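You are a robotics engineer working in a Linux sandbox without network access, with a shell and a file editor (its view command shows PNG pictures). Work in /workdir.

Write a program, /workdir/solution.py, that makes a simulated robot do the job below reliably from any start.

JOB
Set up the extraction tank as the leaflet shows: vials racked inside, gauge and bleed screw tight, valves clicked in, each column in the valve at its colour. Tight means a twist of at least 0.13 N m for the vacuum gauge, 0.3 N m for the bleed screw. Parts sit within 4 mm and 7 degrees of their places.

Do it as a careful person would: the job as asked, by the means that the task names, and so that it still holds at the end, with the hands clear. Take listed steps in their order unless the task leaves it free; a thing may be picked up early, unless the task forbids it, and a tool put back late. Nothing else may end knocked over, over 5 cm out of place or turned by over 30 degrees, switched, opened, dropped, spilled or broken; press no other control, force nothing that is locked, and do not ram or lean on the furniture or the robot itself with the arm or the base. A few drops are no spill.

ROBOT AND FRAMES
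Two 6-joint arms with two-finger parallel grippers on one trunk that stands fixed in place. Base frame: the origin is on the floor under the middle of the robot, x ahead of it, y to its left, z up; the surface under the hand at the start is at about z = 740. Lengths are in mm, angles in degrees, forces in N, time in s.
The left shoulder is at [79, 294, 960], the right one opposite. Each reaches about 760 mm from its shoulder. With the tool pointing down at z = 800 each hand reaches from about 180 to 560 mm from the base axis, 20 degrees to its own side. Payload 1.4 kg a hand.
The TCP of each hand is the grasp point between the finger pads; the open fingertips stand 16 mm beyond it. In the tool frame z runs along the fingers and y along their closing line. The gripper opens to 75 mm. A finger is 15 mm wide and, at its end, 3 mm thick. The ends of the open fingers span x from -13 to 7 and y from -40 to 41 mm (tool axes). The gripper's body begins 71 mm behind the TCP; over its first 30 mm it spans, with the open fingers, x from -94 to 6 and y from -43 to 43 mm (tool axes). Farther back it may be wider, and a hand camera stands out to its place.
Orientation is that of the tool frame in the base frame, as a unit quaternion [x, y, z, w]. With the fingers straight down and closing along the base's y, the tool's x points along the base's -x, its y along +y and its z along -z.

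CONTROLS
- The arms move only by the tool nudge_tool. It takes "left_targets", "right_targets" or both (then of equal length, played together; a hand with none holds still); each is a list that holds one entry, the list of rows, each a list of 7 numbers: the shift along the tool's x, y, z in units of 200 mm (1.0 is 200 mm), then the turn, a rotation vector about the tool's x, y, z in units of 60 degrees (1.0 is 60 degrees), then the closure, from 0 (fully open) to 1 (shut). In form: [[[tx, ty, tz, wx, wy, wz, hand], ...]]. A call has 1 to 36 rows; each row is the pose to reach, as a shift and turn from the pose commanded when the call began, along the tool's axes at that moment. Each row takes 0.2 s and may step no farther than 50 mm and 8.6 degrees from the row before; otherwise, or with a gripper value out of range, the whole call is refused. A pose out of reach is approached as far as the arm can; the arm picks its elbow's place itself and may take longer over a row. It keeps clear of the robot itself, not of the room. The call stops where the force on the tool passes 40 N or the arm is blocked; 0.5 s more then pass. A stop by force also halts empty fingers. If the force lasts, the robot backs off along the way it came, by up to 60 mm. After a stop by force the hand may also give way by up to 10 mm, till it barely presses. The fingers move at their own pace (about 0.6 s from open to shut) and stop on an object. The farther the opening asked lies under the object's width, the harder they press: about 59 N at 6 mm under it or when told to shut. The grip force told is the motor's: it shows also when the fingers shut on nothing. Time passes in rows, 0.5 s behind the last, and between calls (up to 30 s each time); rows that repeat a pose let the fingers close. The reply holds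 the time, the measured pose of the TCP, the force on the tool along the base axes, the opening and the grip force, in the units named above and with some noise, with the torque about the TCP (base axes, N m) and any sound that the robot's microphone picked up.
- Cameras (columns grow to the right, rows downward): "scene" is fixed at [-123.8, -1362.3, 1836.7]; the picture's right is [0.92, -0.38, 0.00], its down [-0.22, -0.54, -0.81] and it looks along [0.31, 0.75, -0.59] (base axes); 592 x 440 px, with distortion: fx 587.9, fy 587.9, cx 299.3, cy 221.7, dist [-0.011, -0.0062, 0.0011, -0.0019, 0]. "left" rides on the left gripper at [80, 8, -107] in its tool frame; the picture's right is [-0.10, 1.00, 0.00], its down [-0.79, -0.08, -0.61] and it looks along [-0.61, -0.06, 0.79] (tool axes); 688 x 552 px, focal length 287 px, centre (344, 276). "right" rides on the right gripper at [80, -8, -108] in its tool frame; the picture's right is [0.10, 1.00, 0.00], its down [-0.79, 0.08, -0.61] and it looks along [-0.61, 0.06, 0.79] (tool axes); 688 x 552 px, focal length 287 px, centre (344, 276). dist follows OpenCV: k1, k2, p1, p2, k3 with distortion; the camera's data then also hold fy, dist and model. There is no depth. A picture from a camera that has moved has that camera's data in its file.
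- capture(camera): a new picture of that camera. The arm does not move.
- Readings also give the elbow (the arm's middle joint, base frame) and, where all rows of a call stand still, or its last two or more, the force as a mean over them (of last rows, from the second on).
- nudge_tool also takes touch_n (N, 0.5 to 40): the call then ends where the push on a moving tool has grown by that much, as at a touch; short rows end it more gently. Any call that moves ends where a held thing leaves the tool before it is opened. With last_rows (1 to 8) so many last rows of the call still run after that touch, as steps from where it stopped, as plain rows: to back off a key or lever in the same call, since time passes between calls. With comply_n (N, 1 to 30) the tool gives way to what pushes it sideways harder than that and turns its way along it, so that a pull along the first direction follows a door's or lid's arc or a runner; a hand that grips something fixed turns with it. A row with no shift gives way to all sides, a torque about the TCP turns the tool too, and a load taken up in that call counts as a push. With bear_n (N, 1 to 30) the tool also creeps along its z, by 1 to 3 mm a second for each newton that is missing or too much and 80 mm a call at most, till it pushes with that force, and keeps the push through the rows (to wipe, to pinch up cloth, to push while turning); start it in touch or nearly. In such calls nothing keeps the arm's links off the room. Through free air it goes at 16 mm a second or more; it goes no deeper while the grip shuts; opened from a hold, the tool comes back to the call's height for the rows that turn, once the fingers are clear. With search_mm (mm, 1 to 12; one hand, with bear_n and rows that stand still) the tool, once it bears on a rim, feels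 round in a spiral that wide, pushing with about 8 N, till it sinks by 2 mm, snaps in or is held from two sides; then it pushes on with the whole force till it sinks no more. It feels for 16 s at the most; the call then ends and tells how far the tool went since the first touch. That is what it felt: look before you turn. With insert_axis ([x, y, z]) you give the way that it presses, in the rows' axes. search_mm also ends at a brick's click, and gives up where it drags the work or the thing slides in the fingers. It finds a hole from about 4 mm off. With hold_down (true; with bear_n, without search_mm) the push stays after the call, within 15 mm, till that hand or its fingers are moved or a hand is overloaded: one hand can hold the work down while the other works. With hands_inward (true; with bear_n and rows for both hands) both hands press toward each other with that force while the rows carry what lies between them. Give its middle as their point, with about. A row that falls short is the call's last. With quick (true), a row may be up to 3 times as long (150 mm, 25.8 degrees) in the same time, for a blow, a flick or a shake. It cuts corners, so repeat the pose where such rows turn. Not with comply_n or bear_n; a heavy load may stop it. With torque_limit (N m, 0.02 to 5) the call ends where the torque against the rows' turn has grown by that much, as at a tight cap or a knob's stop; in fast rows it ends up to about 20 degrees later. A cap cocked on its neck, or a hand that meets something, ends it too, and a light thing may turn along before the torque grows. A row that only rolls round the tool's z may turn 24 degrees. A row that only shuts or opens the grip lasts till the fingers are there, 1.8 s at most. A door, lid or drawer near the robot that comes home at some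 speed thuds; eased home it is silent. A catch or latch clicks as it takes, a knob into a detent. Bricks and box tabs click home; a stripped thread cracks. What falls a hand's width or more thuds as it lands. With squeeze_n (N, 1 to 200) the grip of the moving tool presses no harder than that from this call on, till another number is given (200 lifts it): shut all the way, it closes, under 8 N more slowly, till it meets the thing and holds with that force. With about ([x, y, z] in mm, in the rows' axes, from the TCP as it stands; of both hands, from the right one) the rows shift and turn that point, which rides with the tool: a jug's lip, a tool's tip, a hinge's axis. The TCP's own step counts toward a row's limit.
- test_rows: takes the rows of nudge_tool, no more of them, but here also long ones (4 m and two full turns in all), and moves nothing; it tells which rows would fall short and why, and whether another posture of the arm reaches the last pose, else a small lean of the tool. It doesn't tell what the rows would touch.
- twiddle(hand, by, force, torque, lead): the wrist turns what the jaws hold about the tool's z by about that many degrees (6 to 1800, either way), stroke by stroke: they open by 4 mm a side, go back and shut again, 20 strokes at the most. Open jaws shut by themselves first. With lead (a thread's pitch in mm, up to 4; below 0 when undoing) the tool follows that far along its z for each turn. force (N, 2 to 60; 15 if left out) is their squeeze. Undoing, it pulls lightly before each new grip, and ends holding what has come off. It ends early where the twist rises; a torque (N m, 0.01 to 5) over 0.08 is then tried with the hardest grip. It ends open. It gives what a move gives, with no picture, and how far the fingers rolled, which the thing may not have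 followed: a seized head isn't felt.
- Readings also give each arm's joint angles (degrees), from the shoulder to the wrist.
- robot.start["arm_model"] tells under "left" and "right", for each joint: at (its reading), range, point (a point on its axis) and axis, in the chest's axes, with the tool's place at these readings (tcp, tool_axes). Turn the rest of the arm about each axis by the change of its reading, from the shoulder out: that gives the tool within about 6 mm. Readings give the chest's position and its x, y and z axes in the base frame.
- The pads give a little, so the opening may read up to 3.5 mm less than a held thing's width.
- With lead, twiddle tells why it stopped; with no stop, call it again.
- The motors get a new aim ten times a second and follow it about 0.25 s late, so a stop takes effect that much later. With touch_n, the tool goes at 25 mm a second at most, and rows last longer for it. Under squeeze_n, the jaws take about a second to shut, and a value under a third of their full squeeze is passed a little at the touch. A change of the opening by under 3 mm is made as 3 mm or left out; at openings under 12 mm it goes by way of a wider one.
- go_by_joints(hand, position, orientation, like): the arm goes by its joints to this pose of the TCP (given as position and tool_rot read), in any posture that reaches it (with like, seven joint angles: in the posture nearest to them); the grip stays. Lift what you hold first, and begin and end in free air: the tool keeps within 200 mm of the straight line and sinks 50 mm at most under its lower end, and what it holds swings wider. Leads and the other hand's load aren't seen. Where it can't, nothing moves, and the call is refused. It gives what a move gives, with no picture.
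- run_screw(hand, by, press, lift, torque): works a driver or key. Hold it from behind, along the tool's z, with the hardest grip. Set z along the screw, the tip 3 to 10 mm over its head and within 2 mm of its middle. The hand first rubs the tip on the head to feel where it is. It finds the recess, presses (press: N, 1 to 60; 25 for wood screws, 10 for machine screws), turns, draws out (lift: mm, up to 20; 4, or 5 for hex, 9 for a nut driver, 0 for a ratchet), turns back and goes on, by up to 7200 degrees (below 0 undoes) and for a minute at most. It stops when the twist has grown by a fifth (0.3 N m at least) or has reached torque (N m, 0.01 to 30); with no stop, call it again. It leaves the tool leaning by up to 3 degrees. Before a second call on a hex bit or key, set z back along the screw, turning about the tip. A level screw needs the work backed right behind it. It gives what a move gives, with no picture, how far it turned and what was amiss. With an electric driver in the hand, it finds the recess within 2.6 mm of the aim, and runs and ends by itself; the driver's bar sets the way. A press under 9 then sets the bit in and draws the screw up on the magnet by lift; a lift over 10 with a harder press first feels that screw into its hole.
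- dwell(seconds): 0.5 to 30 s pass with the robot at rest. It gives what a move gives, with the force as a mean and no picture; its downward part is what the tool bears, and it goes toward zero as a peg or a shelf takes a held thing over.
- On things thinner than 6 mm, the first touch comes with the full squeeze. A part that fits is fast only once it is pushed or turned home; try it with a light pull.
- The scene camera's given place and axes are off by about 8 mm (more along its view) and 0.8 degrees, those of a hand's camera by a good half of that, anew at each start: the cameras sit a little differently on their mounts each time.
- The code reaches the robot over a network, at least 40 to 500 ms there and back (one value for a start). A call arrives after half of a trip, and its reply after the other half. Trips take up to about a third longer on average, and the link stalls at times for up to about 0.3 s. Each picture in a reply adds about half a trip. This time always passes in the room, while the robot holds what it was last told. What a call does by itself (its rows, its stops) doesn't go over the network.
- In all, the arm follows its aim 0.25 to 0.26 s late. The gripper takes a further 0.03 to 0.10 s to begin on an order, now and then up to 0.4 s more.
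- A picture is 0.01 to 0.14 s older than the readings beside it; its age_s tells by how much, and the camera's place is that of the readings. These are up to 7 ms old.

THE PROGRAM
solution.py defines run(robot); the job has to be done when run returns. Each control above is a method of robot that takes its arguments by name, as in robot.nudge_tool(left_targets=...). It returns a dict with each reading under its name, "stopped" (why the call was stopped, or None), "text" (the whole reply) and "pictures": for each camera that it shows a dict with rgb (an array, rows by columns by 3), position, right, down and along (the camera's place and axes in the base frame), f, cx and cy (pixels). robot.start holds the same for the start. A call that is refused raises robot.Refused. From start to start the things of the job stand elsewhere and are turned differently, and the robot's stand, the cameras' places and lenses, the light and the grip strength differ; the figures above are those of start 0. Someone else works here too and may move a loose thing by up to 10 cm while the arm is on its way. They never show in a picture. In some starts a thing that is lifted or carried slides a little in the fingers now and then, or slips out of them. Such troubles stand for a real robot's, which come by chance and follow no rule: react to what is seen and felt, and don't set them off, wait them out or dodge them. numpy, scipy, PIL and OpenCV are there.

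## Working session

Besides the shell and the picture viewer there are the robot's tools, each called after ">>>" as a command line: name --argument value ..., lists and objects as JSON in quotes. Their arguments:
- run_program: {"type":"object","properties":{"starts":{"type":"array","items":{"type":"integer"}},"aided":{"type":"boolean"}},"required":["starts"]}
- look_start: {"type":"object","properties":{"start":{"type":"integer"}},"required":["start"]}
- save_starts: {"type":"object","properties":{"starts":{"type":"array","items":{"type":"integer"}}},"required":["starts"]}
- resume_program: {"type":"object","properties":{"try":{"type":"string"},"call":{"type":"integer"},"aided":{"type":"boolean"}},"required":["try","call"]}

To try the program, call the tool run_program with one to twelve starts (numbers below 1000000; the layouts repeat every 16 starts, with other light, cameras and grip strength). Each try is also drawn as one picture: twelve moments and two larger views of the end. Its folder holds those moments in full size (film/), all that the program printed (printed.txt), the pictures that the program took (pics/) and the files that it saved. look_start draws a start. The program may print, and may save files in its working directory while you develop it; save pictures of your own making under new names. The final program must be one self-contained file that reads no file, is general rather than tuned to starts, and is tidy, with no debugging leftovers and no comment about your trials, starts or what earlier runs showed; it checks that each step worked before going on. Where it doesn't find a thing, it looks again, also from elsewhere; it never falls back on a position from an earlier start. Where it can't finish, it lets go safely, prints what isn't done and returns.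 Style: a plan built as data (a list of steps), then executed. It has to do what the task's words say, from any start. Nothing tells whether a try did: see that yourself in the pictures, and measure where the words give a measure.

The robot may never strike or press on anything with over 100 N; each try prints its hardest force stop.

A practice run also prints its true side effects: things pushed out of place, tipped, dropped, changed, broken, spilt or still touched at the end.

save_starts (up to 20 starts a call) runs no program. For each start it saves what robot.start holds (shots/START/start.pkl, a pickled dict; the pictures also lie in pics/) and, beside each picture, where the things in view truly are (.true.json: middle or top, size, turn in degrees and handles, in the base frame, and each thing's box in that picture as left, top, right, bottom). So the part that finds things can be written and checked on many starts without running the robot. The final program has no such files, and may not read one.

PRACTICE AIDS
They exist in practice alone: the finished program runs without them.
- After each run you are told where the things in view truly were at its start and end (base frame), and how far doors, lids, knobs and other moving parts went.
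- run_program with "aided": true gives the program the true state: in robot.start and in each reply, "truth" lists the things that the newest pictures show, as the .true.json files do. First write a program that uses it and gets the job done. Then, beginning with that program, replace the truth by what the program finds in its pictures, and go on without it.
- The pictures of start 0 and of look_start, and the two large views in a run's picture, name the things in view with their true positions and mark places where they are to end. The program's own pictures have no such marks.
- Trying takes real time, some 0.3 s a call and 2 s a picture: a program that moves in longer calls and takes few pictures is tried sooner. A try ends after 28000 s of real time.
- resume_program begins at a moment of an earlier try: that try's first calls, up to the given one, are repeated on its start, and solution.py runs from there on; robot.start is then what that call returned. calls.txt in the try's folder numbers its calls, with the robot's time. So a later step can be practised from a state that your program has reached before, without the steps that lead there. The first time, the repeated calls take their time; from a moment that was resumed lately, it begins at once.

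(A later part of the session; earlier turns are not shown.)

```bash
cd /workdir && cat src/g_grips.py src/i_job.py
```

```text
# ---------------------------------------------------------------- choosing grips

Grip = namedtuple("Grip", "frame width cost")     # the tool's frame within the thing's
Stance = namedtuple("Stance", "cost frame opening")

HOVER = 14.0                                      # how far over its seat's mouth a thing is held for a last look
TIPS, PADS = (1, 0, 11.5), (-1, 0, 7)             # points between the fingers that a thing's axis may pass through
BULGES = [(-90, 0, -71), (80, 0, -107)]           # the back of the gripper, and the camera
ROUND_GRIPS = {"vial": [59, 45], "valve": [25.5], "gauge": [25], "screw": [20.5], **dict.fromkeys(COLOURS, [60, 45, 32])}
LONG_GRIPS = {"rack": (48, 28.0, PADS), "lid": (20.5, 30.2, TIPS)}


@lru_cache(maxsize=None)
def grips(kind):
    """The ways to hold a kind of thing."""
    shape, found = SHAPES[kind], []
    if kind in LONG_GRIPS:
        height, width, pinch = LONG_GRIPS[kind]
        return [Grip(tool([x, 0, height], yaw, pitch) @ frame(np.negative(pinch)), width, abs(x) / 12 + abs(pitch) / 25)
                for x in (-34, -17, 0, 17, 34) for yaw in (0, 180) for pitch in (-15, 0, 12, 24)]
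    for rank, height in enumerate(ROUND_GRIPS[kind]):
        width = 2 * max(radius for _, _, radius, low, high in shape.rods if low <= height <= high)
        for pitch in (-135, -120, -105, -90, -75, -60, -45, -30, -15, 0, 15, 30, 45, 55, 65, 75, 82, 90, 105, 120, 135):
            for pinch in (PADS, TIPS):
                T = tool([0, 0, height], 0, pitch) @ frame(np.negative(pinch))
                snag = -gripper(round(width), 1).distance(apply(inverse(T), shape.cloud)).min()
                if snag < 2.6:
                    found.append(Grip(T, width, abs(pitch - 15) / 70 + (pinch is TIPS) + 0.3 * rank + 2.5 * (snag > 1)))
    if kind == "valve":                           # end to end, for one that lies where no finger fits beside it
        lying = frame(shape.centre, turn([0, -np.pi / 2, 0]))
        found += [Grip(lying @ tool([0, 0, 0], yaw, pitch) @ frame(np.negative(TIPS)), 2 * shape.half[2], 3 + abs(pitch) / 40)
                  for yaw in (-90, 90) for pitch in (-30, -15, 0, 15, 30, 45)]
    return found


def tilt_of(T):
    """By how many degrees a tool frame is off pointing straight down."""
    return np.degrees(np.arccos(np.clip(-T[2, 2], -1, 1)))


def lift_of(thing):
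    return max(0.0, thing.sunk_to - thing.pose()[2, 3]) + 28


def alike(thing, T):
    """Frames in which a thing would look the same as in a given one."""
    if thing.big:
        return [T]
    axis, height = T[:3, 2], ROUND_GRIPS[thing.kind][0]
    if abs(axis[2]) > 0.985:
        R = np.diag([1.0, np.sign(axis[2]), np.sign(axis[2])])
        return [frame(T[:3, 3] + height * (axis - R[:, 2]), spin(angle) @ R) for angle in range(0, 360, 15)]
    level = unit(cross(UP, axis))
    R = np.c_[cross(level, axis), level, axis]
    return [frame(T[:3, 3], R @ spin(angle)) for angle in (0, 180, 15, -15, 165, 195)]


# Ways to straddle a thing: cost, room at each finger, a shift across and along it, a turn and a lean.
STRADDLES = [(0, 7, 0, 0, 0, 0), (1.2, 4.5, 0, 0, 0, 0), (2.2, 2.5, 0, 0, 0, 0)]
SKEW_STRADDLES = sorted(STRADDLES + [(2.4 + 0.5 * abs(across) + 0.2 * abs(along) + 0.05 * abs(degrees), 4, across, along, degrees, 0)
                                     for across in (0, -2, 2, -4.5, 4.5, -7, 7) for along in (0, -4, 4) for degrees in (0, -20, 20)])
LEANING_STRADDLES = STRADDLES + [(2.4 + 0.3 * abs(lean), 6, 0, 0, 0, lean) for lean in (-7, 7, -12, 12, -17, 17)]


class Stances:
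    """Rates how a hand can come straight down to take up, or to put down, a thing that has a frame."""

    def __init__(self, room, thing, T, rise, taking, tight=0.0):
        self.room, self.hand, self.frames, self.rise = room, room.hand, alike(thing, T), rise
        self.tight = tight                        # the least clearance that will do
        self.care = 1 if taking else 2
        self.widest = 0 if thing.big else 2 * thing.shape.rods[:, 2].max()
        self.straddles = STRADDLES
        if taking and (thing.big or abs(T[2, 2]) < 0.3):
            self.straddles = LEANING_STRADDLES if thing.big else SKEW_STRADDLES
        self.reached, self.rated = {}, {}

    def awkwardness(self, T, q, leeway):
        tilt, bend = tilt_of(T), abs(np.degrees(q[4]) - 90)
        return (self.care * (max(0, tilt - 30) / 25 + max(0, tilt - 56) / 6) + 6 * abs(T[2, 1])
                + 4 * (self.care - 1) * max(0, T[2, 0] - 0.35)
                + max(0, 14 - leeway) / 5 + bend / 100 + max(0, bend - 38) ** 2 / 200 + 0.25 * abs(q[5]))

    def reachable(self, grip, near=None):
        """The tool frames in reach for a grip, each with what its posture costs."""
        if id(grip) not in self.reached:
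            options = []
            for T in (T @ grip.frame for T in self.frames):
                in_the_open = T[2, 2] < 0.1 and apply(T, BULGES)[:, 2].min() > BENCH
                low = self.hand.solve(T, False) if in_the_open else None
                high = None if low is None else self.hand.solve(shifted(T, self.rise * UP), False)
                leeway = 0 if high is None else min(self.hand.leeway(low), self.hand.leeway(high))
                if leeway > 1:
                    options.append((self.awkwardness(T, low, leeway) + (0 if near is None else 2 * np.abs(high - near).max()), T))
            self.reached[id(grip)] = sorted(options, key=lambda option: option[0])
        return self.reached[id(grip)]

    def bound(self, grip):
        """What a grip costs here at least."""
        if id(grip) in self.rated:
            return self.rated[id(grip)].cost
        return self.reachable(grip)[0][0] if self.reachable(grip) else np.inf

    def best(self, grip, near=None):
        if id(grip) not in self.rated:
            best = Stance(np.inf, None, None)
            for (cost, T), (extra, slack, across, along, degrees, lean) in product(self.reachable(grip, near), self.straddles):
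                if cost + extra < best.cost:
                    opening, least = max(grip.width, self.widest - 1) + 2 * slack, 5.0
                    ahead = cross(UP, T[:3, 1])
                    S = twisted(T, np.r_[across * T[:3, 1] + along * ahead, np.radians(degrees * UP + lean * ahead)], apply(T, TIPS))
                    for z in (0, 10, 22, 36, self.rise):
                        if least > self.tight and z <= self.rise and cost + extra + 0.6 * (5 - least) < best.cost:
                            least = min(least, self.room.clearance(shifted(S, z * UP), opening))
                    total = cost + extra + 0.6 * (5 - least)
                    q = self.hand.solve(S) if least > self.tight and total < best.cost else None
                    if q is not None and self.room.arm_room(q, opening) > 2 * self.tight:
                        total += max(0, 30 - self.hand.trunk_room(q, opening)) / 7
                        best = min(best, Stance(total, S, opening), key=lambda stance: stance.cost)
            self.rated[id(grip)] = best
        return self.rated[id(grip)]


def nowhere(places):
    return np.zeros(len(places), bool)


class Planner:
    """Chooses the hand and the grip for a transfer, and a stop on the way where one grip won't do."""

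    def __init__(self, belief, thing, tight=0.0):
        self.belief, self.thing, self.tight = belief, thing, tight
        self.rooms = [Room(belief, hand, [thing], alone=True) for hand in belief.hands.values()]
        self.others = [other for other in belief.known() if other is not thing and other.root() not in belief.hands.values()]
        self.source = [Stances(room, thing, thing.pose(), lift_of(thing), True, tight) for room in self.rooms]

    def at(self, seat):
        return [Stances(room, self.thing, seat_frame(seat), seat.depth + HOVER, False, self.tight) for room in self.rooms]

    def options(self, ends):
        """Each grip of each hand with its own cost, and what it costs at least at one end of a transfer; the cheapest first."""
        options = [(grip.cost + 3 * self.thing.failed.count((end.hand.name, id(grip))), end.bound(grip), side, grip)
                   for side, end in enumerate(ends) for grip in grips(self.thing.kind)]
        return sorted(options, key=lambda option: option[0] + option[1])

    def transfer(self, ends, others, limit=np.inf):
        """The least cost under a limit of a transfer between two places, and its hand and grip."""
        choice = None
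        for own, bound, side, grip in self.options(ends):
            if own + bound >= limit:
                break
            here, there = ends[side], others[side]
            if own + bound + there.bound(grip) < limit and own + here.best(grip).cost + there.bound(grip) < limit:
                cost = own + here.best(grip).cost + there.best(grip).cost
                if cost < limit:
                    limit, choice = cost, (here.hand, grip)
        return limit, choice

    def open_spots(self, keep_off):
        """Handy places on the bench with room around them."""
        (front, right), (back, left) = self.belief.area
        spots = np.array([[x, y, BENCH + 7] for x in np.arange(front + 22, back - 20, 12) for y in np.arange(right + 15, left - 10, 12)])
        free = np.min([other.shape.distance(apply(inverse(other.pose()), spots)) for other in self.others], 0)
        reach = np.min([np.linalg.norm(spots[:, :2] - room.hand.chain.points[0, :2], axis=1) for room in self.rooms], 0)
        merit = (np.minimum(free, 70) + 0.4 * np.minimum(spots[:, 0] - front, 60) - 0.15 * np.abs(reach - 330)
                 - 0.05 * np.linalg.norm(spots - self.thing.middle(), axis=1))
        merit[(free < 26) | keep_off(spots[:, :2])] = -np.inf
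        for _ in range(8):
            if np.isfinite(merit.max()):
                spot = spots[merit.argmax()]
                merit[np.linalg.norm(spots - spot, axis=1) < 110] = -np.inf
                yield spot

    def stops(self, keep_off, tilts=(90,)):
        """Places to put the thing down, each with a surcharge: on the bench, and in empty holes."""
        thing, seats = self.thing, []
        stands = thing.kind in ("gauge", "screw") and thing.pose()[2, 2] > -0.7
        poses = [(0, 0)] * stands + list(product(range(0, 360, 45), tilts[stands:]))
        for spot, (yaw, tilt) in product(self.open_spots(keep_off), poses):
            R = Rotation.from_euler("ZY", (yaw, tilt), degrees=True).as_matrix()
            place = np.r_[(spot - R @ thing.shape.centre)[:2], BENCH - (thing.shape.extremes @ R[2]).min()]
            rolls_off = (1 + 2 * (thing.kind == "vial")) * abs(R[1, 2]) * max(0, 1.5 - (spot[0] - self.belief.area[0, 0]) / 80)
            extra = 2 * (thing.kind == "vial") + rolls_off + abs(wrap(tilt, 90)) / 4 + 6 * stands * (tilt > 0)
            seats.append((extra + norm(place - thing.middle()) / 150, Seat(None, frame(place, R), 10)))
        for holder in (other for other in self.others if other.kind == HOLDER_OF.get(thing.kind)):
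            floor, mouth = HOLDERS[holder.kind]
            for x in STORES:
                top = apply(holder.pose(), [[x, 0, mouth + 10]])
                if all(other.shape.distance(apply(inverse(other.pose()), top))[0] > 12
                       for other in self.others + [thing] if other is not holder):
                    seats.append((2.0, Seat(holder, frame([x, 0, floor]), mouth - floor)))
        return sorted(seats, key=lambda pair: pair[0])

    def plan(self, seat, keep_off=nowhere, aside=False):
        """The cost, the hand, the grip and the seat of the next transfer, if there is one; with aside, of one to a stop."""
        goal = seat and self.at(seat)
        best, choice = (np.inf, None) if aside else self.transfer(self.source, goal)
        first = seat
        if best > 11 and not self.thing.big:
            best -= 4
            for extra, stop in self.stops(keep_off):
                between = self.at(stop)
                least = min(sum(self.options(goal)[0][:2]), 40) if goal else 0
                cost, leg = self.transfer(self.source, between, best - extra - least)
                if leg:
                    onward, second = self.transfer(goal, between, best - extra - cost) if goal else (0, True)
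                    onward = onward if second else 40
                    if extra + cost + onward < best - 0.3:
                        best, choice, first = extra + cost + onward, leg, stop
        return choice and (best, *choice, first)

# ---------------------------------------------------------------- the job

class Job:
    """The steps of the leaflet. Each one looks at what is done already, so it can be run again."""

    def __init__(self, robot):
        self.body = Body(robot)
        self.belief = Belief(self.body, robot.start["pictures"])
        self.arms = Arms(self.body, self.belief)
        self.eyes = Eyes(self.body, self.belief, self.arms)
        self.hands = Hands(self.body, self.belief, self.arms, self.eyes)
        self.parts = self.eyes.parts
        self.tank, self.rack, self.lid = (self.parts[kind][0] for kind in ("tank", "rack", "lid"))

    def survey(self):
        if self.belief.area is None:
            self.eyes.survey()
        for thing in (self.tank, self.rack):
            self.eyes.review(thing)

    def feel_edge(self, wanted, y):
        """Feels how far toward a wanted x the bench goes on in front of the parts."""
        area, hand = self.belief.area, self.belief.hands["left" if y > 0 else "right"]
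        for x in np.arange(max(wanted, area[0, 0] - 80), area[0, 0] - 12, 16):
            if self.hands.feels_bench(hand, x, y):
                area[0, 0] = x
                return

    def berth(self, thing, wanted, sliding, stuck):
        """The frame nearest to a wanted x that a long thing can take, and the small parts that are in its way."""
        start, others = thing.pose(), [other for other in self.belief.known() if other.parent is None and other is not thing]
        outline = Shape(brick(thing.shape.half[0], thing.shape.half[1], (-10, 200), "black"))
        clouds = [apply(other.pose(), other.shape.cloud) for other in others]
        fixed = np.array([other.big or other in stuck for other in others])
        R = spin(90 * np.sign(start[1, 0]))
        best = start[0, 3] - 8, start, []
        for aside in range(-40, 41, 5):
            for x in np.arange(max(wanted, self.belief.area[0, 0] + 0.55 * thing.shape.half[1]), best[0], 3):
                goal = frame([x, start[1, 3] + aside, BENCH], R)
                way = [inverse(blend(start, goal, s)) for s in (np.linspace(0.3, 1, 4) if sliding else [1])]
                touched = np.array([min(outline.distance(apply(T, cloud)).min() for T in way) for cloud in clouds]) < 6 + 2 * sliding
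                if not (touched & fixed).any():
                    cost = x + 0.15 * abs(aside) + 15 * touched.sum()
                    if cost < best[0]:
                        best = cost, goal, [other for other, hit in zip(others, touched) if hit]
                    break
        return best[1:]

    def lane(self, places):
        return np.abs(places[:, 1] - self.tank.middle()[1]) < 200

    def draw_tank(self, wanted):
        """Makes room in front of the tank and slides it toward the robot."""
        self.eyes.review(self.tank)
        if self.tank.pose()[0, 3] < wanted + 10:
            return
        row = [thing for thing in (self.rack, self.lid) if thing.parent is None and thing.middle()[0] < self.tank.middle()[0]]
        row = sorted(row, key=lambda thing: thing.middle()[0]) + [self.tank]
        gaps = [a.shape.half[1] + b.shape.half[1] + 10 for a, b in zip(row, row[1:])]
        self.feel_edge(wanted - sum(gaps) - 0.55 * row[0].shape.half[1], row[0].middle()[1])
        stuck = []
        for k, thing in enumerate(row):
            for _ in range(7):
                self.eyes.review(thing)
                goal, in_the_way = self.berth(thing, wanted - sum(gaps[k:]), thing is self.tank, stuck)
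                if thing.pose()[0, 3] - goal[0, 3] < 10:
                    break
                if in_the_way:
                    stuck += [other for other in in_the_way if not self.hands.put_aside(other, self.lane, self.port(0))]
                elif thing is self.tank:
                    self.hands.draw(thing, goal)
                else:
                    self.hands.move(thing, Seat(None, goal, 8))

    def in_tank(self, thing, height, depth, slack):
        """Sees to it that the rack or the lid is in the tank, whichever way round it lies now."""
        self.eyes.review(thing)
        flipped = thing.pose()[:3, 0] @ self.tank.pose()[:3, 0] < 0
        self.hands.bring(thing, Seat(self.tank, frame([0, 0, height], spin(180 * flipped)), depth, slack))

    def from_left(self, k):
        """The number of the port that is the kth from the robot's left."""
        return k if self.lid.pose()[1, 0] < 0 else len(SLOTS) - 1 - k

    def port(self, k):
        return Seat(self.lid, frame([SLOTS[self.from_left(k)], 0, 15.6]), 10, 8.8, "snap")

    def bring_one(self, kind, seat):
        """Sees to it that one of several like things is in a seat, taking the handiest that can be got."""
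        def bother(thing):
            if thing.lost:
                return np.inf
            if thing.fast or thing.parent is seat.host:
                return 0
            return thing.middle()[0] + 300 * (thing.pose()[2, 2] < 0.9) + 100 * len(thing.failed)

        free = [thing for thing in self.parts[kind] if thing.goal is None or gap(thing.goal.frame, seat.frame)[0] < 1]
        for thing in free:
            thing.goal = None
        *first, last = sorted(free, key=bother)[:2]
        for thing in first:
            try:
                return self.hands.bring(thing, seat)
            except Trouble as trouble:
                if thing.parent is seat.host:
                    raise
                print("Taking another %s, since %s." % (kind, trouble))
                thing.goal = None
                self.hands.recover()
        self.hands.bring(last, seat)

    def set_rack(self):
        self.in_tank(self.rack, 13.5, 80, 5.5)

    def rack_vial(self, k):
        self.bring_one("vial", Seat(self.rack, frame([SLOTS[k], 0, 5]), 46.7, 4))

    def set_lid(self):
        self.in_tank(self.lid, 88.5, 6, 3.3)

    def screw_on(self, kind, x, slack):
        thing, seat = self.parts[kind][0], Seat(self.lid, frame([x, 0, 26]), 11, slack, "thread")
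        self.set_lid()
        self.hands.bring(thing, seat)
        self.hands.tighten(thing, seat)

    def click_valve(self, k):
        self.set_lid()
        self.bring_one("valve", self.port(k))

    def set_column(self, k):
        self.set_lid()
        k = self.from_left(k)
        self.hands.bring(self.parts[COLOURS[k]][0], Seat(self.lid, frame([SLOTS[k], 0, 38.6]), 9, 4.5))

    def inspect(self, *kinds):
        """Looks the tank over from several sides, and puts right what isn't in its place."""
        for _ in range(3):
            place = apply(self.tank.pose(), 100 * UP)
            sights = self.eyes.circle(self.eyes.nearest_hand(place), place)
            amiss = [thing for kind in kinds for thing in self.parts[kind]
                     if not (is_seated(thing, thing.goal) and self.eyes.shows(thing, sights))]
            for thing in amiss:
                self.eyes.relocate(thing)
            amiss = [thing for thing in amiss if not is_seated(thing, thing.goal)]
            if not amiss:
                return
            for thing in amiss:
                self.hands.bring(thing, thing.goal)
        raise Trouble("the %s doesn't stay in its place" % amiss[0].name)

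    def stand_clear(self):
        self.hands.recover()
        for hand in self.belief.hands.values():
            self.arms.park(hand)


PLAN = [
    ("finding the parts", Job.survey),
    ("drawing the tank within reach", Job.draw_tank, 470),
    ("the rack in the tank", Job.set_rack),
    ("drawing the tank nearer", Job.draw_tank, 400),
    *[("vial %d in the rack" % (k + 1), Job.rack_vial, k) for k in range(5)],
    ("checking the vials", Job.inspect, "rack", "vial"),
    ("the lid on the tank", Job.set_lid),
    ("the vacuum gauge screwed tight", Job.screw_on, "gauge", -STUD, 7),
    ("the bleed screw screwed tight", Job.screw_on, "screw", STUD, 11),
    *[("valve %d clicked in" % (k + 1), Job.click_valve, k) for k in range(5)],
    *[("column %d in its valve" % (k + 1), Job.set_column, k) for k in range(5)],
    ("checking the lid and the columns", Job.inspect, "lid", *COLOURS),
]


def perform(robot, job, words, action, *arguments):
    """Runs a step, up to three times; says whether it has worked."""
    for _ in range(3):
        try:
            job.hands.recover()
            action(job, *arguments)
            return True
        except (Trouble, robot.Refused) as trouble:
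            print("Trouble with %s: %s." % (words, trouble))
    return False


def run(robot):
    job = Job(robot)
    done = next((k for k, step in enumerate(PLAN) if not perform(robot, job, *step)), len(PLAN))
    perform(robot, job, "standing clear", Job.stand_clear)
    if done < len(PLAN):
        print("Not done: %s." % "; ".join(step[0] for step in PLAN[done:]))
    else:
        print("The tank is set up.")
```

```bash
cd /workdir && cat src/h_hands.py
```

```text
# ---------------------------------------------------------------- picking and placing

FULL_SQUEEZE = 200
SQUEEZE = {"vial": 30, **dict.fromkeys(COLOURS, 30)}
PUSHES = (12, 18, 24, 30, 36)
# Where to try a seat, ahead of its middle and beside it, one try after the other.
PROBES = [(0, 0), (0, 0), (0, 0), (1, 0), (-1, 0), (0, 1), (0, -1)]

# torque is what to tighten to, with room to spare; drag is what shows that the thread has taken.
Thread = namedtuple("Thread", "torque squeeze drag")
THREADS = {"gauge": Thread(0.25, 30, 0.0), "screw": Thread(0.45, FULL_SQUEEZE, 0.11)}
LEAD = 1.5                                        # mm a turn


def downward(newtons):
    return np.array([0, 0, -newtons, 0, 0, 0.0])


def turned(T, centre, degrees):
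    """A frame turned about the upright through a point."""
    return twisted(T, np.r_[0, 0, 0, np.radians(degrees) * UP], centre)


def is_seated(thing, seat):
    return not thing.lost and thing.parent is seat.host and is_in(thing, seat)


class Hands:
    """Takes hold of things and puts them down, looking before and after."""

    def __init__(self, body, belief, arms, eyes):
        self.body, self.belief, self.arms, self.eyes = body, belief, arms, eyes

    def hover(self, hand, T, rise, opening=None):
        """Goes over a frame, drawn in toward the shoulder as far as the reach demands."""
        inward = unit((hand.chain.points[0] - T[:3, 3]) * [1, 1, 0])
        for back in range(0, 80, 4):
            q = hand.solve(shifted(T, rise * UP + back * inward))
            if q is not None:
                return self.arms.travel(hand, q, opening)
        raise Trouble("the %s hand can't reach that far" % hand.name)

    def confirm(self, hand, thing):
        """Looks whether a thing is where it is believed to be, and finds it if it isn't."""
        before = thing.middle()
        if self.eyes.look(hand, thing).get(thing, 1) > 0.45:
            return norm(thing.middle() - before) < 7
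        back = hand.q
        self.eyes.relocate(thing, hand)
        if norm(thing.middle() - before) > 4:
            return False
        self.arms.park(self.belief.other(hand))
        self.arms.travel(hand, back)
        return True

    def stance(self, hand, thing, grip, seat=None, near=None):
        """The best way to stand at a thing or at its seat; a little tighter than planned will do."""
        T, rise = (thing.pose(), lift_of(thing)) if seat is None else (seat_frame(seat), seat.depth + HOVER)
        room = Room(self.belief, hand, [thing], alone=True)
        for tight, higher in ((0, rise), (-3.5, rise - 8)):
            stance = Stances(room, thing, T, higher, seat is None, tight).best(grip, near)
            if stance.frame is not None:
                return stance
        raise Trouble("there is no room for the hand at the %s" % thing.name)

    def straddle(self, hand, thing, grip):
        """Brings the open fingers round a thing; gives their stance, or None if it has been moved."""
        self.arms.park(self.belief.other(hand))
        stance = self.stance(hand, thing, grip)
        over = apply(thing.pose(), thing.shape.extremes)[:, 2].max() + 30 - stance.frame[2, 3]
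        self.hover(hand, stance.frame, over + 16, stance.opening)
        if not self.confirm(hand, thing):
            return None
        stance = self.stance(hand, thing, grip, near=hand.q)
        if gap(hand.pose(), stance.frame)[1] > 20:
            self.hover(hand, stance.frame, over + 16)
        hand.drive.closure = 1 - stance.opening / FULL_OPENING
        above, side = shifted(stance.frame, (over - 6) * UP), stance.frame[:3, 1]
        slack = (stance.opening - grip.width) / 2
        for attempt in range(4):
            self.arms.follow(hand, self.arms.straight(hand, above))
            if abs((hand.pose() - above)[:3, 3] @ side) < 0.3 * slack + 0.3 * attempt and gap(hand.pose(), above)[0] < 6:
                break
            self.arms.rise(hand, 14)
        for attempt in range(5):
            self.arms.follow(hand, self.arms.straight(hand, stance.frame, 8), slop=6)
            error = (hand.pose() - stance.frame)[:3, 3]
            if (abs(error @ side) < 0.4 * slack + 1 + 0.5 * attempt and abs(error @ cross(UP, side)) < 2.2 + 0.6 * attempt
                    and -3.5 - 0.5 * attempt < error[2] < 2 + 0.5 * attempt):
                return stance
            self.arms.follow(hand, self.arms.straight(hand, above))
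        raise Trouble("the fingers don't get round the %s" % thing.name)

    def shut(self, hand, thing, grip, squeeze):
        self.arms.open(hand, 0, squeeze_n=squeeze)
        return grip.width - 5 < hand.opening < grip.width + 5.5

    def grasp(self, hand, thing, grip):
        """Takes hold of a thing; gives the hand's stance, or None if the thing has been moved."""
        stance = self.straddle(hand, thing, grip)
        if stance is None:
            return None
        if not self.shut(hand, thing, grip, SQUEEZE.get(thing.kind, FULL_SQUEEZE)):
            self.let_go(hand, stance.opening, 50)
            self.eyes.relocate(thing, hand)
            raise Trouble("the fingers have missed the %s" % thing.name)
        # The pads centre the thing and turn it square to them.
        nominal = inverse(grip.frame)
        seen = min((inverse(hand.pose()) @ T for T in alike(thing, thing.pose())), key=lambda T: gap(T, nominal)[1])
        slide = (apply(seen, apply(grip.frame, PADS)) - PADS) * [1, 0, 1]
        local = twisted(nominal, np.r_[slide, turn_of(seen[:3, :3] @ nominal[:3, :3].T) * [0, 1, 0]], np.array(PADS, float))
        hand.source = Seat(None, thing.pose(), 8)
        self.belief.put(thing, hand.pose() @ local, grip_doubt(0.8, 2) + spread(0.2, 0.5), hand, apply(hand.pose(), PADS))
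        hand.held, hand.gripped = thing, hand.opening
        return stance

    def let_go(self, hand, opening, rise):
        """Eases off, opens and lifts the hand."""
        self.arms.relax(hand)
        self.arms.open(hand, opening)
        self.arms.rise(hand, rise)

    def release(self, hand, seat, opening):
        thing, T = hand.held, seat_frame(seat)
        if seat.host is None:
            thing.sunk_to = 0.0
            T = shifted(T, (thing.middle() - apply(T, thing.shape.centre)) * [1, 1, 0])
            self.belief.put(thing, T, resting_doubt(thing, 2.5))
        else:
            thing.sunk_to = T[2, 3] + seat.depth
            T = thing.pose() if thing.big else shifted(T, max(offset_from(thing, seat)[1], 0) * UP)
            self.belief.put(thing, T, seated_doubt(thing, 1.5), seat.host)
        hand.held = None
        self.let_go(hand, opening, apply(T, thing.shape.extremes)[:, 2].max() + 36 - hand.pose()[2, 3])

    def carry(self, hand, seat):
        """Brings what a hand holds over a seat; gives the thing's frame to be within it, and the opening to let go with."""
        thing = hand.held
        for _ in range(3):
            stance = self.stance(hand, thing, Grip(inverse(thing.local), hand.opening, 0), seat)
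            final = inverse(seat_frame(seat)) @ stance.frame @ thing.local
            rim = -np.inf if seat.host is None else apply(seat.host.root().pose(), seat.host.root().shape.extremes)[:, 2].max()
            self.hover(hand, stance.frame, max(seat.depth, rim - seat_frame(seat)[2, 3] - 3) + HOVER)
            if seat.host is None or self.confirm(hand, seat.host):
                return final, stance.opening
        raise Trouble("the %s doesn't stay in its place" % seat.host.name)

    def aim_at(self, hand, seat, final, height):
        """The tool's frame at which what it holds is at a height over a seat."""
        return shifted(seat_frame(seat) @ final @ inverse(hand.held.local), height * UP)

    def height(self, hand, seat):
        return offset_from(hand.held, seat)[1]

    def lower(self, hand, mm):
        """Goes straight down from where the hand is; the soft joints give way to what it meets."""
        self.arms.follow(hand, self.arms.straight(hand, shifted(hand.pose(), -mm * UP), 4), slop=0)
        self.arms.check_hold(hand)

    def bear(self, hand, start, end):
        """Changes the force that a hand bears down with; says whether the arm has stood it."""
        ramp = np.r_[np.linspace(start, end, int(abs(end - start) / 4) + 2)[1:], end]
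        return self.arms.follow(hand, [hand.q] * len(ramp), [downward(force) for force in ramp], slop=0)

    def press(self, hand, pushes):
        """Bears down on a held thing, ever harder, till it is heard to snap in; then eases off."""
        snaps, last = self.body.snaps, 0.0
        for newtons in np.unique(np.minimum(pushes, 0.93 * hand.chain.strength(hand.q))):
            last = newtons * self.bear(hand, last, newtons)
            if not last or self.body.snaps > snaps:
                break
        self.bear(hand, last, 0)
        self.arms.check_hold(hand)

    def peck(self, hand, seat, final):
        """Lines a held thing up just over a seat's mouth and lowers it with a light push."""
        for attempt in range(5):
            mouth = self.aim_at(hand, seat, final, seat.depth + 4)
            high = shifted(mouth, 9 * UP)
            self.arms.follow(hand, self.arms.straight(hand, high) + self.arms.straight(hand, mouth, 4, high))
            if offset_from(hand.held, seat)[0] < 0.7 + 0.2 * attempt + 0.8 * hand.held.big:
                break
        self.lower(hand, self.height(hand, seat) - max(seat.depth - 15, seat.slack - 7))
        beside, above, _ = offset_from(hand.held, seat)
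        if seat.depth > 15 and above < seat.depth - 8 and beside < 4 + 3 * hand.held.big:
            self.arms.follow(hand, self.arms.straight(hand, self.aim_at(hand, seat, final, 9), 8), slop=0)
            self.lower(hand, self.height(hand, seat) + 3)
        if self.height(hand, seat) > seat.slack - 3:
            self.press(hand, [5])
        if seat.lock == "snap" and self.height(hand, seat) < seat.slack + 1:
            self.press(hand, PUSHES[:1])

    def has_entered(self, hand, seat, snaps):
        """Whether a held thing is in its seat, by feel and by sight; it is made fast there if the grip allows."""
        thing = hand.held
        if self.body.snaps == snaps and self.height(hand, seat) < seat.slack + 2 and seat.depth < 15:
            self.eyes.look(hand)
        entered = is_in(thing, seat)
        if seat.lock == "thread":
            entered = thing.fast = self.catches(hand, seat) if THREADS[thing.kind].drag else entered
        elif seat.lock == "snap":
            if entered and self.body.snaps == snaps and tilt_of(hand.pose()) < 32:
                self.press(hand, PUSHES[1:])
            thing.fast = self.body.snaps > snaps
        return entered or thing.fast

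    def insert(self, hand, seat):
        """Puts what a hand holds into a seat and keeps hold of it; gives the opening to let go with."""
        thing, snaps = hand.held, self.body.snaps
        final, opening = self.carry(hand, seat)
        if seat.host is None:
            self.arms.follow(hand, self.arms.straight(hand, self.aim_at(hand, seat, final, 6), 6))
            self.lower(hand, self.height(hand, seat) + 3)
            return opening
        for attempt, (ahead, beside) in enumerate(PROBES):
            if attempt in (2, 5) or attempt == 0 and seat.depth < 15 and not thing.big:
                self.eyes.side_look(hand, apply(seat_frame(seat), seat.depth * UP))
            side = hand.pose()[:3, 1] @ seat.host.pose()[:3, :3] * [1, 1, 0]
            probe = (2.5 if thing.big else 1.3) * (ahead * cross(side, UP) + beside * side)
            self.peck(hand, seat._replace(frame=shifted(seat.frame, probe)), final)
            if self.has_entered(hand, seat, snaps):
                return opening
            self.arms.rise(hand, seat.depth + HOVER - self.height(hand, seat))
            self.arms.check_hold(hand)
            if not self.confirm(hand, seat.host) or gap(hand.pose(), self.aim_at(hand, seat, final, 0))[1] > 15:
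                final, opening = self.carry(hand, seat)
        raise Trouble("the %s doesn't go into the %s" % (thing.name, seat.host.name))

    def transfer(self, hand, thing, grip, seat):
        """Picks a thing up and puts it in a seat; says whether it is there."""
        lift = lift_of(thing)
        if self.grasp(hand, thing, grip) is None:
            return False
        thing.sunk_to = 0.0
        self.arms.rise(hand, lift + 8)
        self.arms.check_hold(hand)
        self.eyes.look(hand)
        self.release(hand, seat, self.insert(hand, seat))
        self.confirm(hand, thing)
        return is_seated(thing, seat)

    def upright_grip(self, thing, seat, merit):
        """The hand and the grip from above that suit some work on a seated thing best."""
        planner, options = Planner(self.belief, thing, -1.0), []
        for (now, then), grip in product(zip(planner.source, planner.at(seat)), grips(thing.kind)):
            if tilt_of(grip.frame) < 46 and np.isfinite(then.best(grip).cost + now.best(grip).cost):
                cost = grip.cost + now.best(grip).cost + 3 * thing.failed.count((now.hand.name, id(grip)))
                options.append((cost - merit(now.hand, now.best(grip)), now.hand, grip))
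        if not options:
            raise Trouble("no hand gets at the %s from above" % thing.name)
        return min(options, key=lambda option: option[0])[1:]

    def click(self, hand, thing, grip, seat):
        """Takes hold of a thing that rests in its seat and presses it home; says whether it was there to be taken."""
        snaps, stance = self.body.snaps, self.grasp(hand, thing, grip)
        if stance is None:
            return False
        self.press(hand, PUSHES + (44,) * (len(thing.failed) > 0))
        thing.fast = self.body.snaps > snaps
        self.release(hand, seat, stance.opening)
        self.confirm(hand, thing)
        if not thing.fast:
            raise Trouble("the %s hasn't clicked in" % thing.name)
        return True

    def choose(self, thing, seat, keep_off, aside):
        """The hand, the grip and the seat of a thing's next transfer; small things that hem it in are moved first."""
        for _ in range(3):
            for tight in (0, -2.5):
                plan = Planner(self.belief, thing, tight).plan(seat, keep_off, aside)
                if plan:
                    return plan[1:]
            near = [other for other in self.belief.known() if not other.big and other is not thing and other.parent is None]
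            for other in sorted(near, key=lambda other: norm(other.middle() - thing.middle()))[:3]:
                plan = Planner(self.belief, other).plan(None, lambda places: np.linalg.norm(places - thing.middle()[:2], axis=1) < 130, True)
                if plan and norm(other.middle() - thing.middle()) < thing.shape.radius + 90:
                    self.transfer(plan[1], other, *plan[2:])
                    break
            else:
                break
        raise Trouble("no hand can bring the %s to its place" % thing.name)

    def move(self, thing, seat, keep_off=nowhere, aside=False):
        """Takes a thing one move nearer to a seat, or with aside to a stop; says whether that has gone as planned."""
        clicking = not aside and seat.lock == "snap" and is_seated(thing, seat)
        if clicking:
            hand, grip = self.upright_grip(thing, seat, lambda hand, stance: min(hand.chain.strength(hand.solve(stance.frame)), 42) / 4)
        else:
            hand, grip, seat = self.choose(thing, seat, keep_off, aside)
        try:
            return (self.click if clicking else self.transfer)(hand, thing, grip, seat)
        except Trouble as trouble:
            print("Trying again, since %s." % trouble)
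            thing.failed.append((hand.name, id(grip)))
            self.recover()
            return False

    def bring(self, thing, seat):
        """Sees to it that a thing is in a seat."""
        thing.goal = seat
        for _ in range(10):
            self.eyes.review(thing)
            if thing.parent is seat.host and not thing.fast and not is_in(thing, seat):
                self.eyes.relocate(thing)
            if thing.fast or is_seated(thing, seat) and seat.lock != "snap":
                return
            self.move(thing, seat)
        raise Trouble("the %s couldn't be brought to its place" % thing.name)

    def put_aside(self, thing, keep_off, seat):
        """Gets a thing out of a zone, to where it is handy for a seat; says whether that has worked."""
        try:
            for _ in range(3):
                self.eyes.review(thing)
                if not keep_off(thing.middle()[None, :2])[0] or self.move(thing, seat, keep_off, True):
                    return True
        except Trouble as trouble:
            print("Leaving the %s where it is, since %s." % (thing.name, trouble))
            self.recover()
        return False

    # ------------------------------------------------------------ after a mishap

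    def recover(self):
        """Leaves both hands empty, with what they held put down safely."""
        for hand in self.belief.hands.values():
            if hand.held is not None:
                self.arms.relax(hand)
                try:
                    if hand.holds():
                        self.set_down(hand)
                except Trouble as trouble:
                    print("Letting go, since %s." % trouble)
            if hand.held is not None:
                self.abandon(hand)

    def set_down(self, hand):
        """Puts what a hand holds in the handiest free place; a thing that is fast stays where it is."""
        thing, stop = hand.held, hand.source
        if thing.fast:
            return self.release(hand, thing.goal, hand.opening + 14)
        self.arms.rise(hand, 30)
        self.eyes.look(hand)
        if not thing.big:
            planner, grip = Planner(self.belief, thing), Grip(inverse(thing.local), hand.opening, 0)
            side, best = list(self.belief.hands.values()).index(hand), np.inf
            for extra, seat in planner.stops(nowhere, (90, 75, 105, 60, 120, 40, 20)):
                stances = planner.at(seat)[side]
                if extra + stances.bound(grip) < best and extra + stances.best(grip).cost < best:
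                    best, stop = extra + stances.best(grip).cost, seat
        self.release(hand, stop, self.insert(hand, stop))
        self.confirm(hand, thing)

    def abandon(self, hand):
        """Lowers what a hand still holds onto whatever is under it and lets go; the thing has to be found anew."""
        thing, room = hand.held, Room(self.belief, hand, alone=True)
        if hand.holds():
            self.arms.rise(hand, -next((mm for mm in range(0, 300, 3) if room.distance(
                apply(shifted(thing.pose(), -mm * UP), thing.shape.cloud)) < 0), 0))
        hand.held = None
        self.belief.lose(thing)
        self.let_go(hand, min(hand.gripped + 16, FULL_OPENING), 40)

    # ------------------------------------------------------------ screwing

    def sweep(self, hand, thing, T, opening):
        """The widest range of turns about an upright thing that a hand has from a frame, as its two ends in degrees."""
        room, ends = Room(self.belief, hand, [thing], alone=True), [0, 0]
        for k, step in enumerate((-5, 5)):
            while abs(ends[k]) < 220 and ends[1] - ends[0] < 300:
                S = turned(T, thing.middle(), ends[k] + step)
                q = hand.solve(S)
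                if q is None or hand.leeway(q) < 5 or min(room.clearance(S, opening), room.arm_room(q, opening)) < 1:
                    break
                ends[k] += step
        return ends

    def swing(self, hand, T, centre, start, end, newtons=0.0, pace=7.0, **options):
        """Turns a hand from one angle to another about the upright through a point; says whether it got there."""
        path = [hand.solve(turned(T, centre, angle)) for angle in np.linspace(start, end, int(abs(end - start) / pace) + 2)[1:]]
        if any(q is None for q in path):
            raise Trouble("the %s hand can't turn that far" % hand.name)
        return self.arms.follow(hand, path, [downward(newtons)] * len(path), slop=0 if newtons else 5, **options)

    def catches(self, hand, seat):
        """Whether the thread of a held thing has taken: a little turn then meets some drag."""
        thing, T, drags = hand.held, hand.pose(), []
        beside, above, _ = offset_from(thing, seat)
        if beside > 5 or above > seat.slack + 2:
            return False
        centre = thing.middle()
        angles = np.linspace(0, max(self.sweep(hand, thing, T, hand.opening)[0], -48), 5)
        for start, end in zip(angles, angles[1:]):
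            self.swing(hand, T, centre, start, end, 5, 4)
            drags.append(hand.drive.torque[2])
        self.arms.check_hold(hand)
        return angles[-1] > -20 or np.mean(drags[1:]) > THREADS[thing.kind].drag

    def screw_down(self, thing, seat, torque):
        """Turns a thing stroke by stroke, till two strokes in a row have run up against a torque."""
        def merit(hand, stance):
            low, high = self.sweep(hand, thing, *stance[1:])
            return min(high - low, 220) / 50 - 10 * (high - low < 40) - abs(tilt_of(stance.frame) - 15) / 10

        hand, grip = self.upright_grip(thing, seat, merit)
        stance = self.straddle(hand, thing, grip)
        if stance is None:
            raise Trouble("the %s doesn't stay in its place" % thing.name)
        centre, height = thing.middle(), np.clip(offset_from(thing, seat)[1], 0, seat.slack)
        low, high = self.sweep(hand, thing, shifted(stance.frame, -height * UP), stance.opening)
        angle = turns = stops = 0
        try:
            while stops < 2 and turns < seat.slack / LEAD + 2:
                T = shifted(stance.frame, -min(LEAD * turns + 1, height + 1) * UP)
                start = min(high, angle + 70) if stops else high
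                self.swing(hand, T, centre, angle, start)
                if not self.shut(hand, thing, grip, THREADS[thing.kind].squeeze):
                    raise Trouble("the fingers have missed the %s" % thing.name)
                self.bear(hand, 0, 8)
                free = self.swing(hand, T, centre, start, low, 8, 3 if stops else 7, torque_limit=torque)
                stops = 0 if free and hand.drive.torque[2] < torque else stops + 1
                halfway = (low + start) / 2
                angle = halfway + np.degrees(angle_about(UP, turned(T, centre, halfway)[:3, 1], hand.pose()[:3, 1]))
                turns += max(start - angle, 20) / 360
                self.arms.relax(hand)
                self.arms.open(hand, stance.opening)
        finally:
            self.let_go(hand, stance.opening, 45)
            thing.local = shifted(thing.local, -min(LEAD * turns, height) * UP)
            self.belief.loosen(thing, spread([0.3, 0.3, 3], 0.3), thing.middle())
        return hand

    def tighten(self, thing, seat):
        """Screws a thing tight, and looks whether it has come all the way down."""
        for share in (1, 1.2, 1.4):
            self.eyes.relocate(thing, self.screw_down(thing, seat, share * THREADS[thing.kind].torque))
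            if thing.parent is not seat.host:
                break
            if offset_from(thing, seat)[1] < 2.2:
                return
        raise Trouble("the %s doesn't get tight" % thing.name)

    # ------------------------------------------------------------ the bench and the tank

    def feels_bench(self, hand, x, y):
        """Whether the shut fingers meet the bench at a place."""
        self.arms.park(self.belief.other(hand))
        room = Room(self.belief, hand)
        for yaw in (0, -45, 45, -90, 90):
            T = tool([x, y, BENCH], yaw * hand.side, 5) @ frame([0, 0, -16])
            postures = [hand.solve(shifted(T, z * UP)) for z in (20, 70)]
            if all(q is not None and room.passage(q, 0) > 6 for q in postures) and hand.solve(shifted(T, -15 * UP)) is not None:
                self.arms.travel(hand, postures[1], 0)
                self.arms.follow(hand, self.arms.straight(hand, shifted(T, 10 * UP)))
                self.arms.follow(hand, self.arms.straight(hand, shifted(T, -14 * UP), 4), slop=0)
                met = hand.pose()[2, 3] > T[2, 3] - 6
                self.arms.rise(hand, 70)
                return met
        return False

    def wall_grip(self, hand, T, pitch):
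        """The tool's frame that pinches the end wall on a hand's side, for a frame of the tank."""
        left = T[:3, 0] * np.sign(T[1, 0])
        return tool(T[:3, 3] + hand.side * 126.5 * left + 83 * UP, heading(left) - 90, pitch) @ frame([8, 0, -7])

    def draw(self, tank, goal):
        """Slides the tank over the bench with both hands."""
        hands, pitches = list(self.belief.hands.values()), {}
        for hand in hands:
            for pitch in range(15, 70, 5):
                postures = [hand.solve(shifted(self.wall_grip(hand, T, pitch), z * UP)) for T in (tank.pose(), goal) for z in (0, 45)]
                if all(q is not None and hand.leeway(q) > 5 for q in postures):
                    pitches.setdefault(hand, pitch)
            if hand not in pitches:
                raise Trouble("the tank is out of reach")
        for hand in hands:
            self.arms.park(hand)
        for hand in hands:
            self.hover(hand, self.wall_grip(hand, tank.pose(), pitches[hand]), 45, 26)
            if not self.confirm(hand, tank):
                return
        for hand in hands:
            for z in (26, 0):
                self.arms.follow(hand, self.arms.straight(hand, shifted(self.wall_grip(hand, tank.pose(), pitches[hand]), z * UP), 8))
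        for hand in hands:
            self.arms.open(hand, 0, squeeze_n=FULL_SQUEEZE)
        pull = 7.0
        for _ in range(4 * all(2 < hand.opening < 11 for hand in hands)):
            start, before = tank.pose(), [hand.pose() for hand in hands]
            if norm((goal - start)[:2, 3]) < 5:
                break
            shares = np.linspace(0, 1, int(gap(start, goal)[0] / 5) + 3)[1:]
            paths = {hand.name: [hand.solve(blend(start, goal, s) @ inverse(start) @ T) for s in shares] for hand, T in zip(hands, before)}
            if any(q is None for path in paths.values() for q in path):
                break
            wrench = np.r_[pull * unit((goal - start)[:3, 3]), 0, 0, 0]
            self.body.follow(paths, {name: [wrench] * len(shares) for name in paths}, slop=0)
            self.arms.sync()
            (a, b), (c, d) = [apply(T, PADS) for T in before], [apply(hand.pose(), PADS) for hand in hands]
            moved = np.r_[(c + d - a - b) / 2 * [1, 1, 0], angle_about(UP, b - a, d - c) * UP]
            tank.local = twisted(tank.local, moved, (a + b) / 2)
            self.belief.loosen(tank, resting_doubt(tank, 2.5), tank.middle())
            pull += 1.5
        self.body.follow({hand.name: [hand.q] * 2 for hand in hands}, slop=0)
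        for hand in hands:
            self.arms.open(hand, 26)
        for hand in hands:
            self.arms.rise(hand, 45)
        for hand in hands:
            self.confirm(hand, tank)
```

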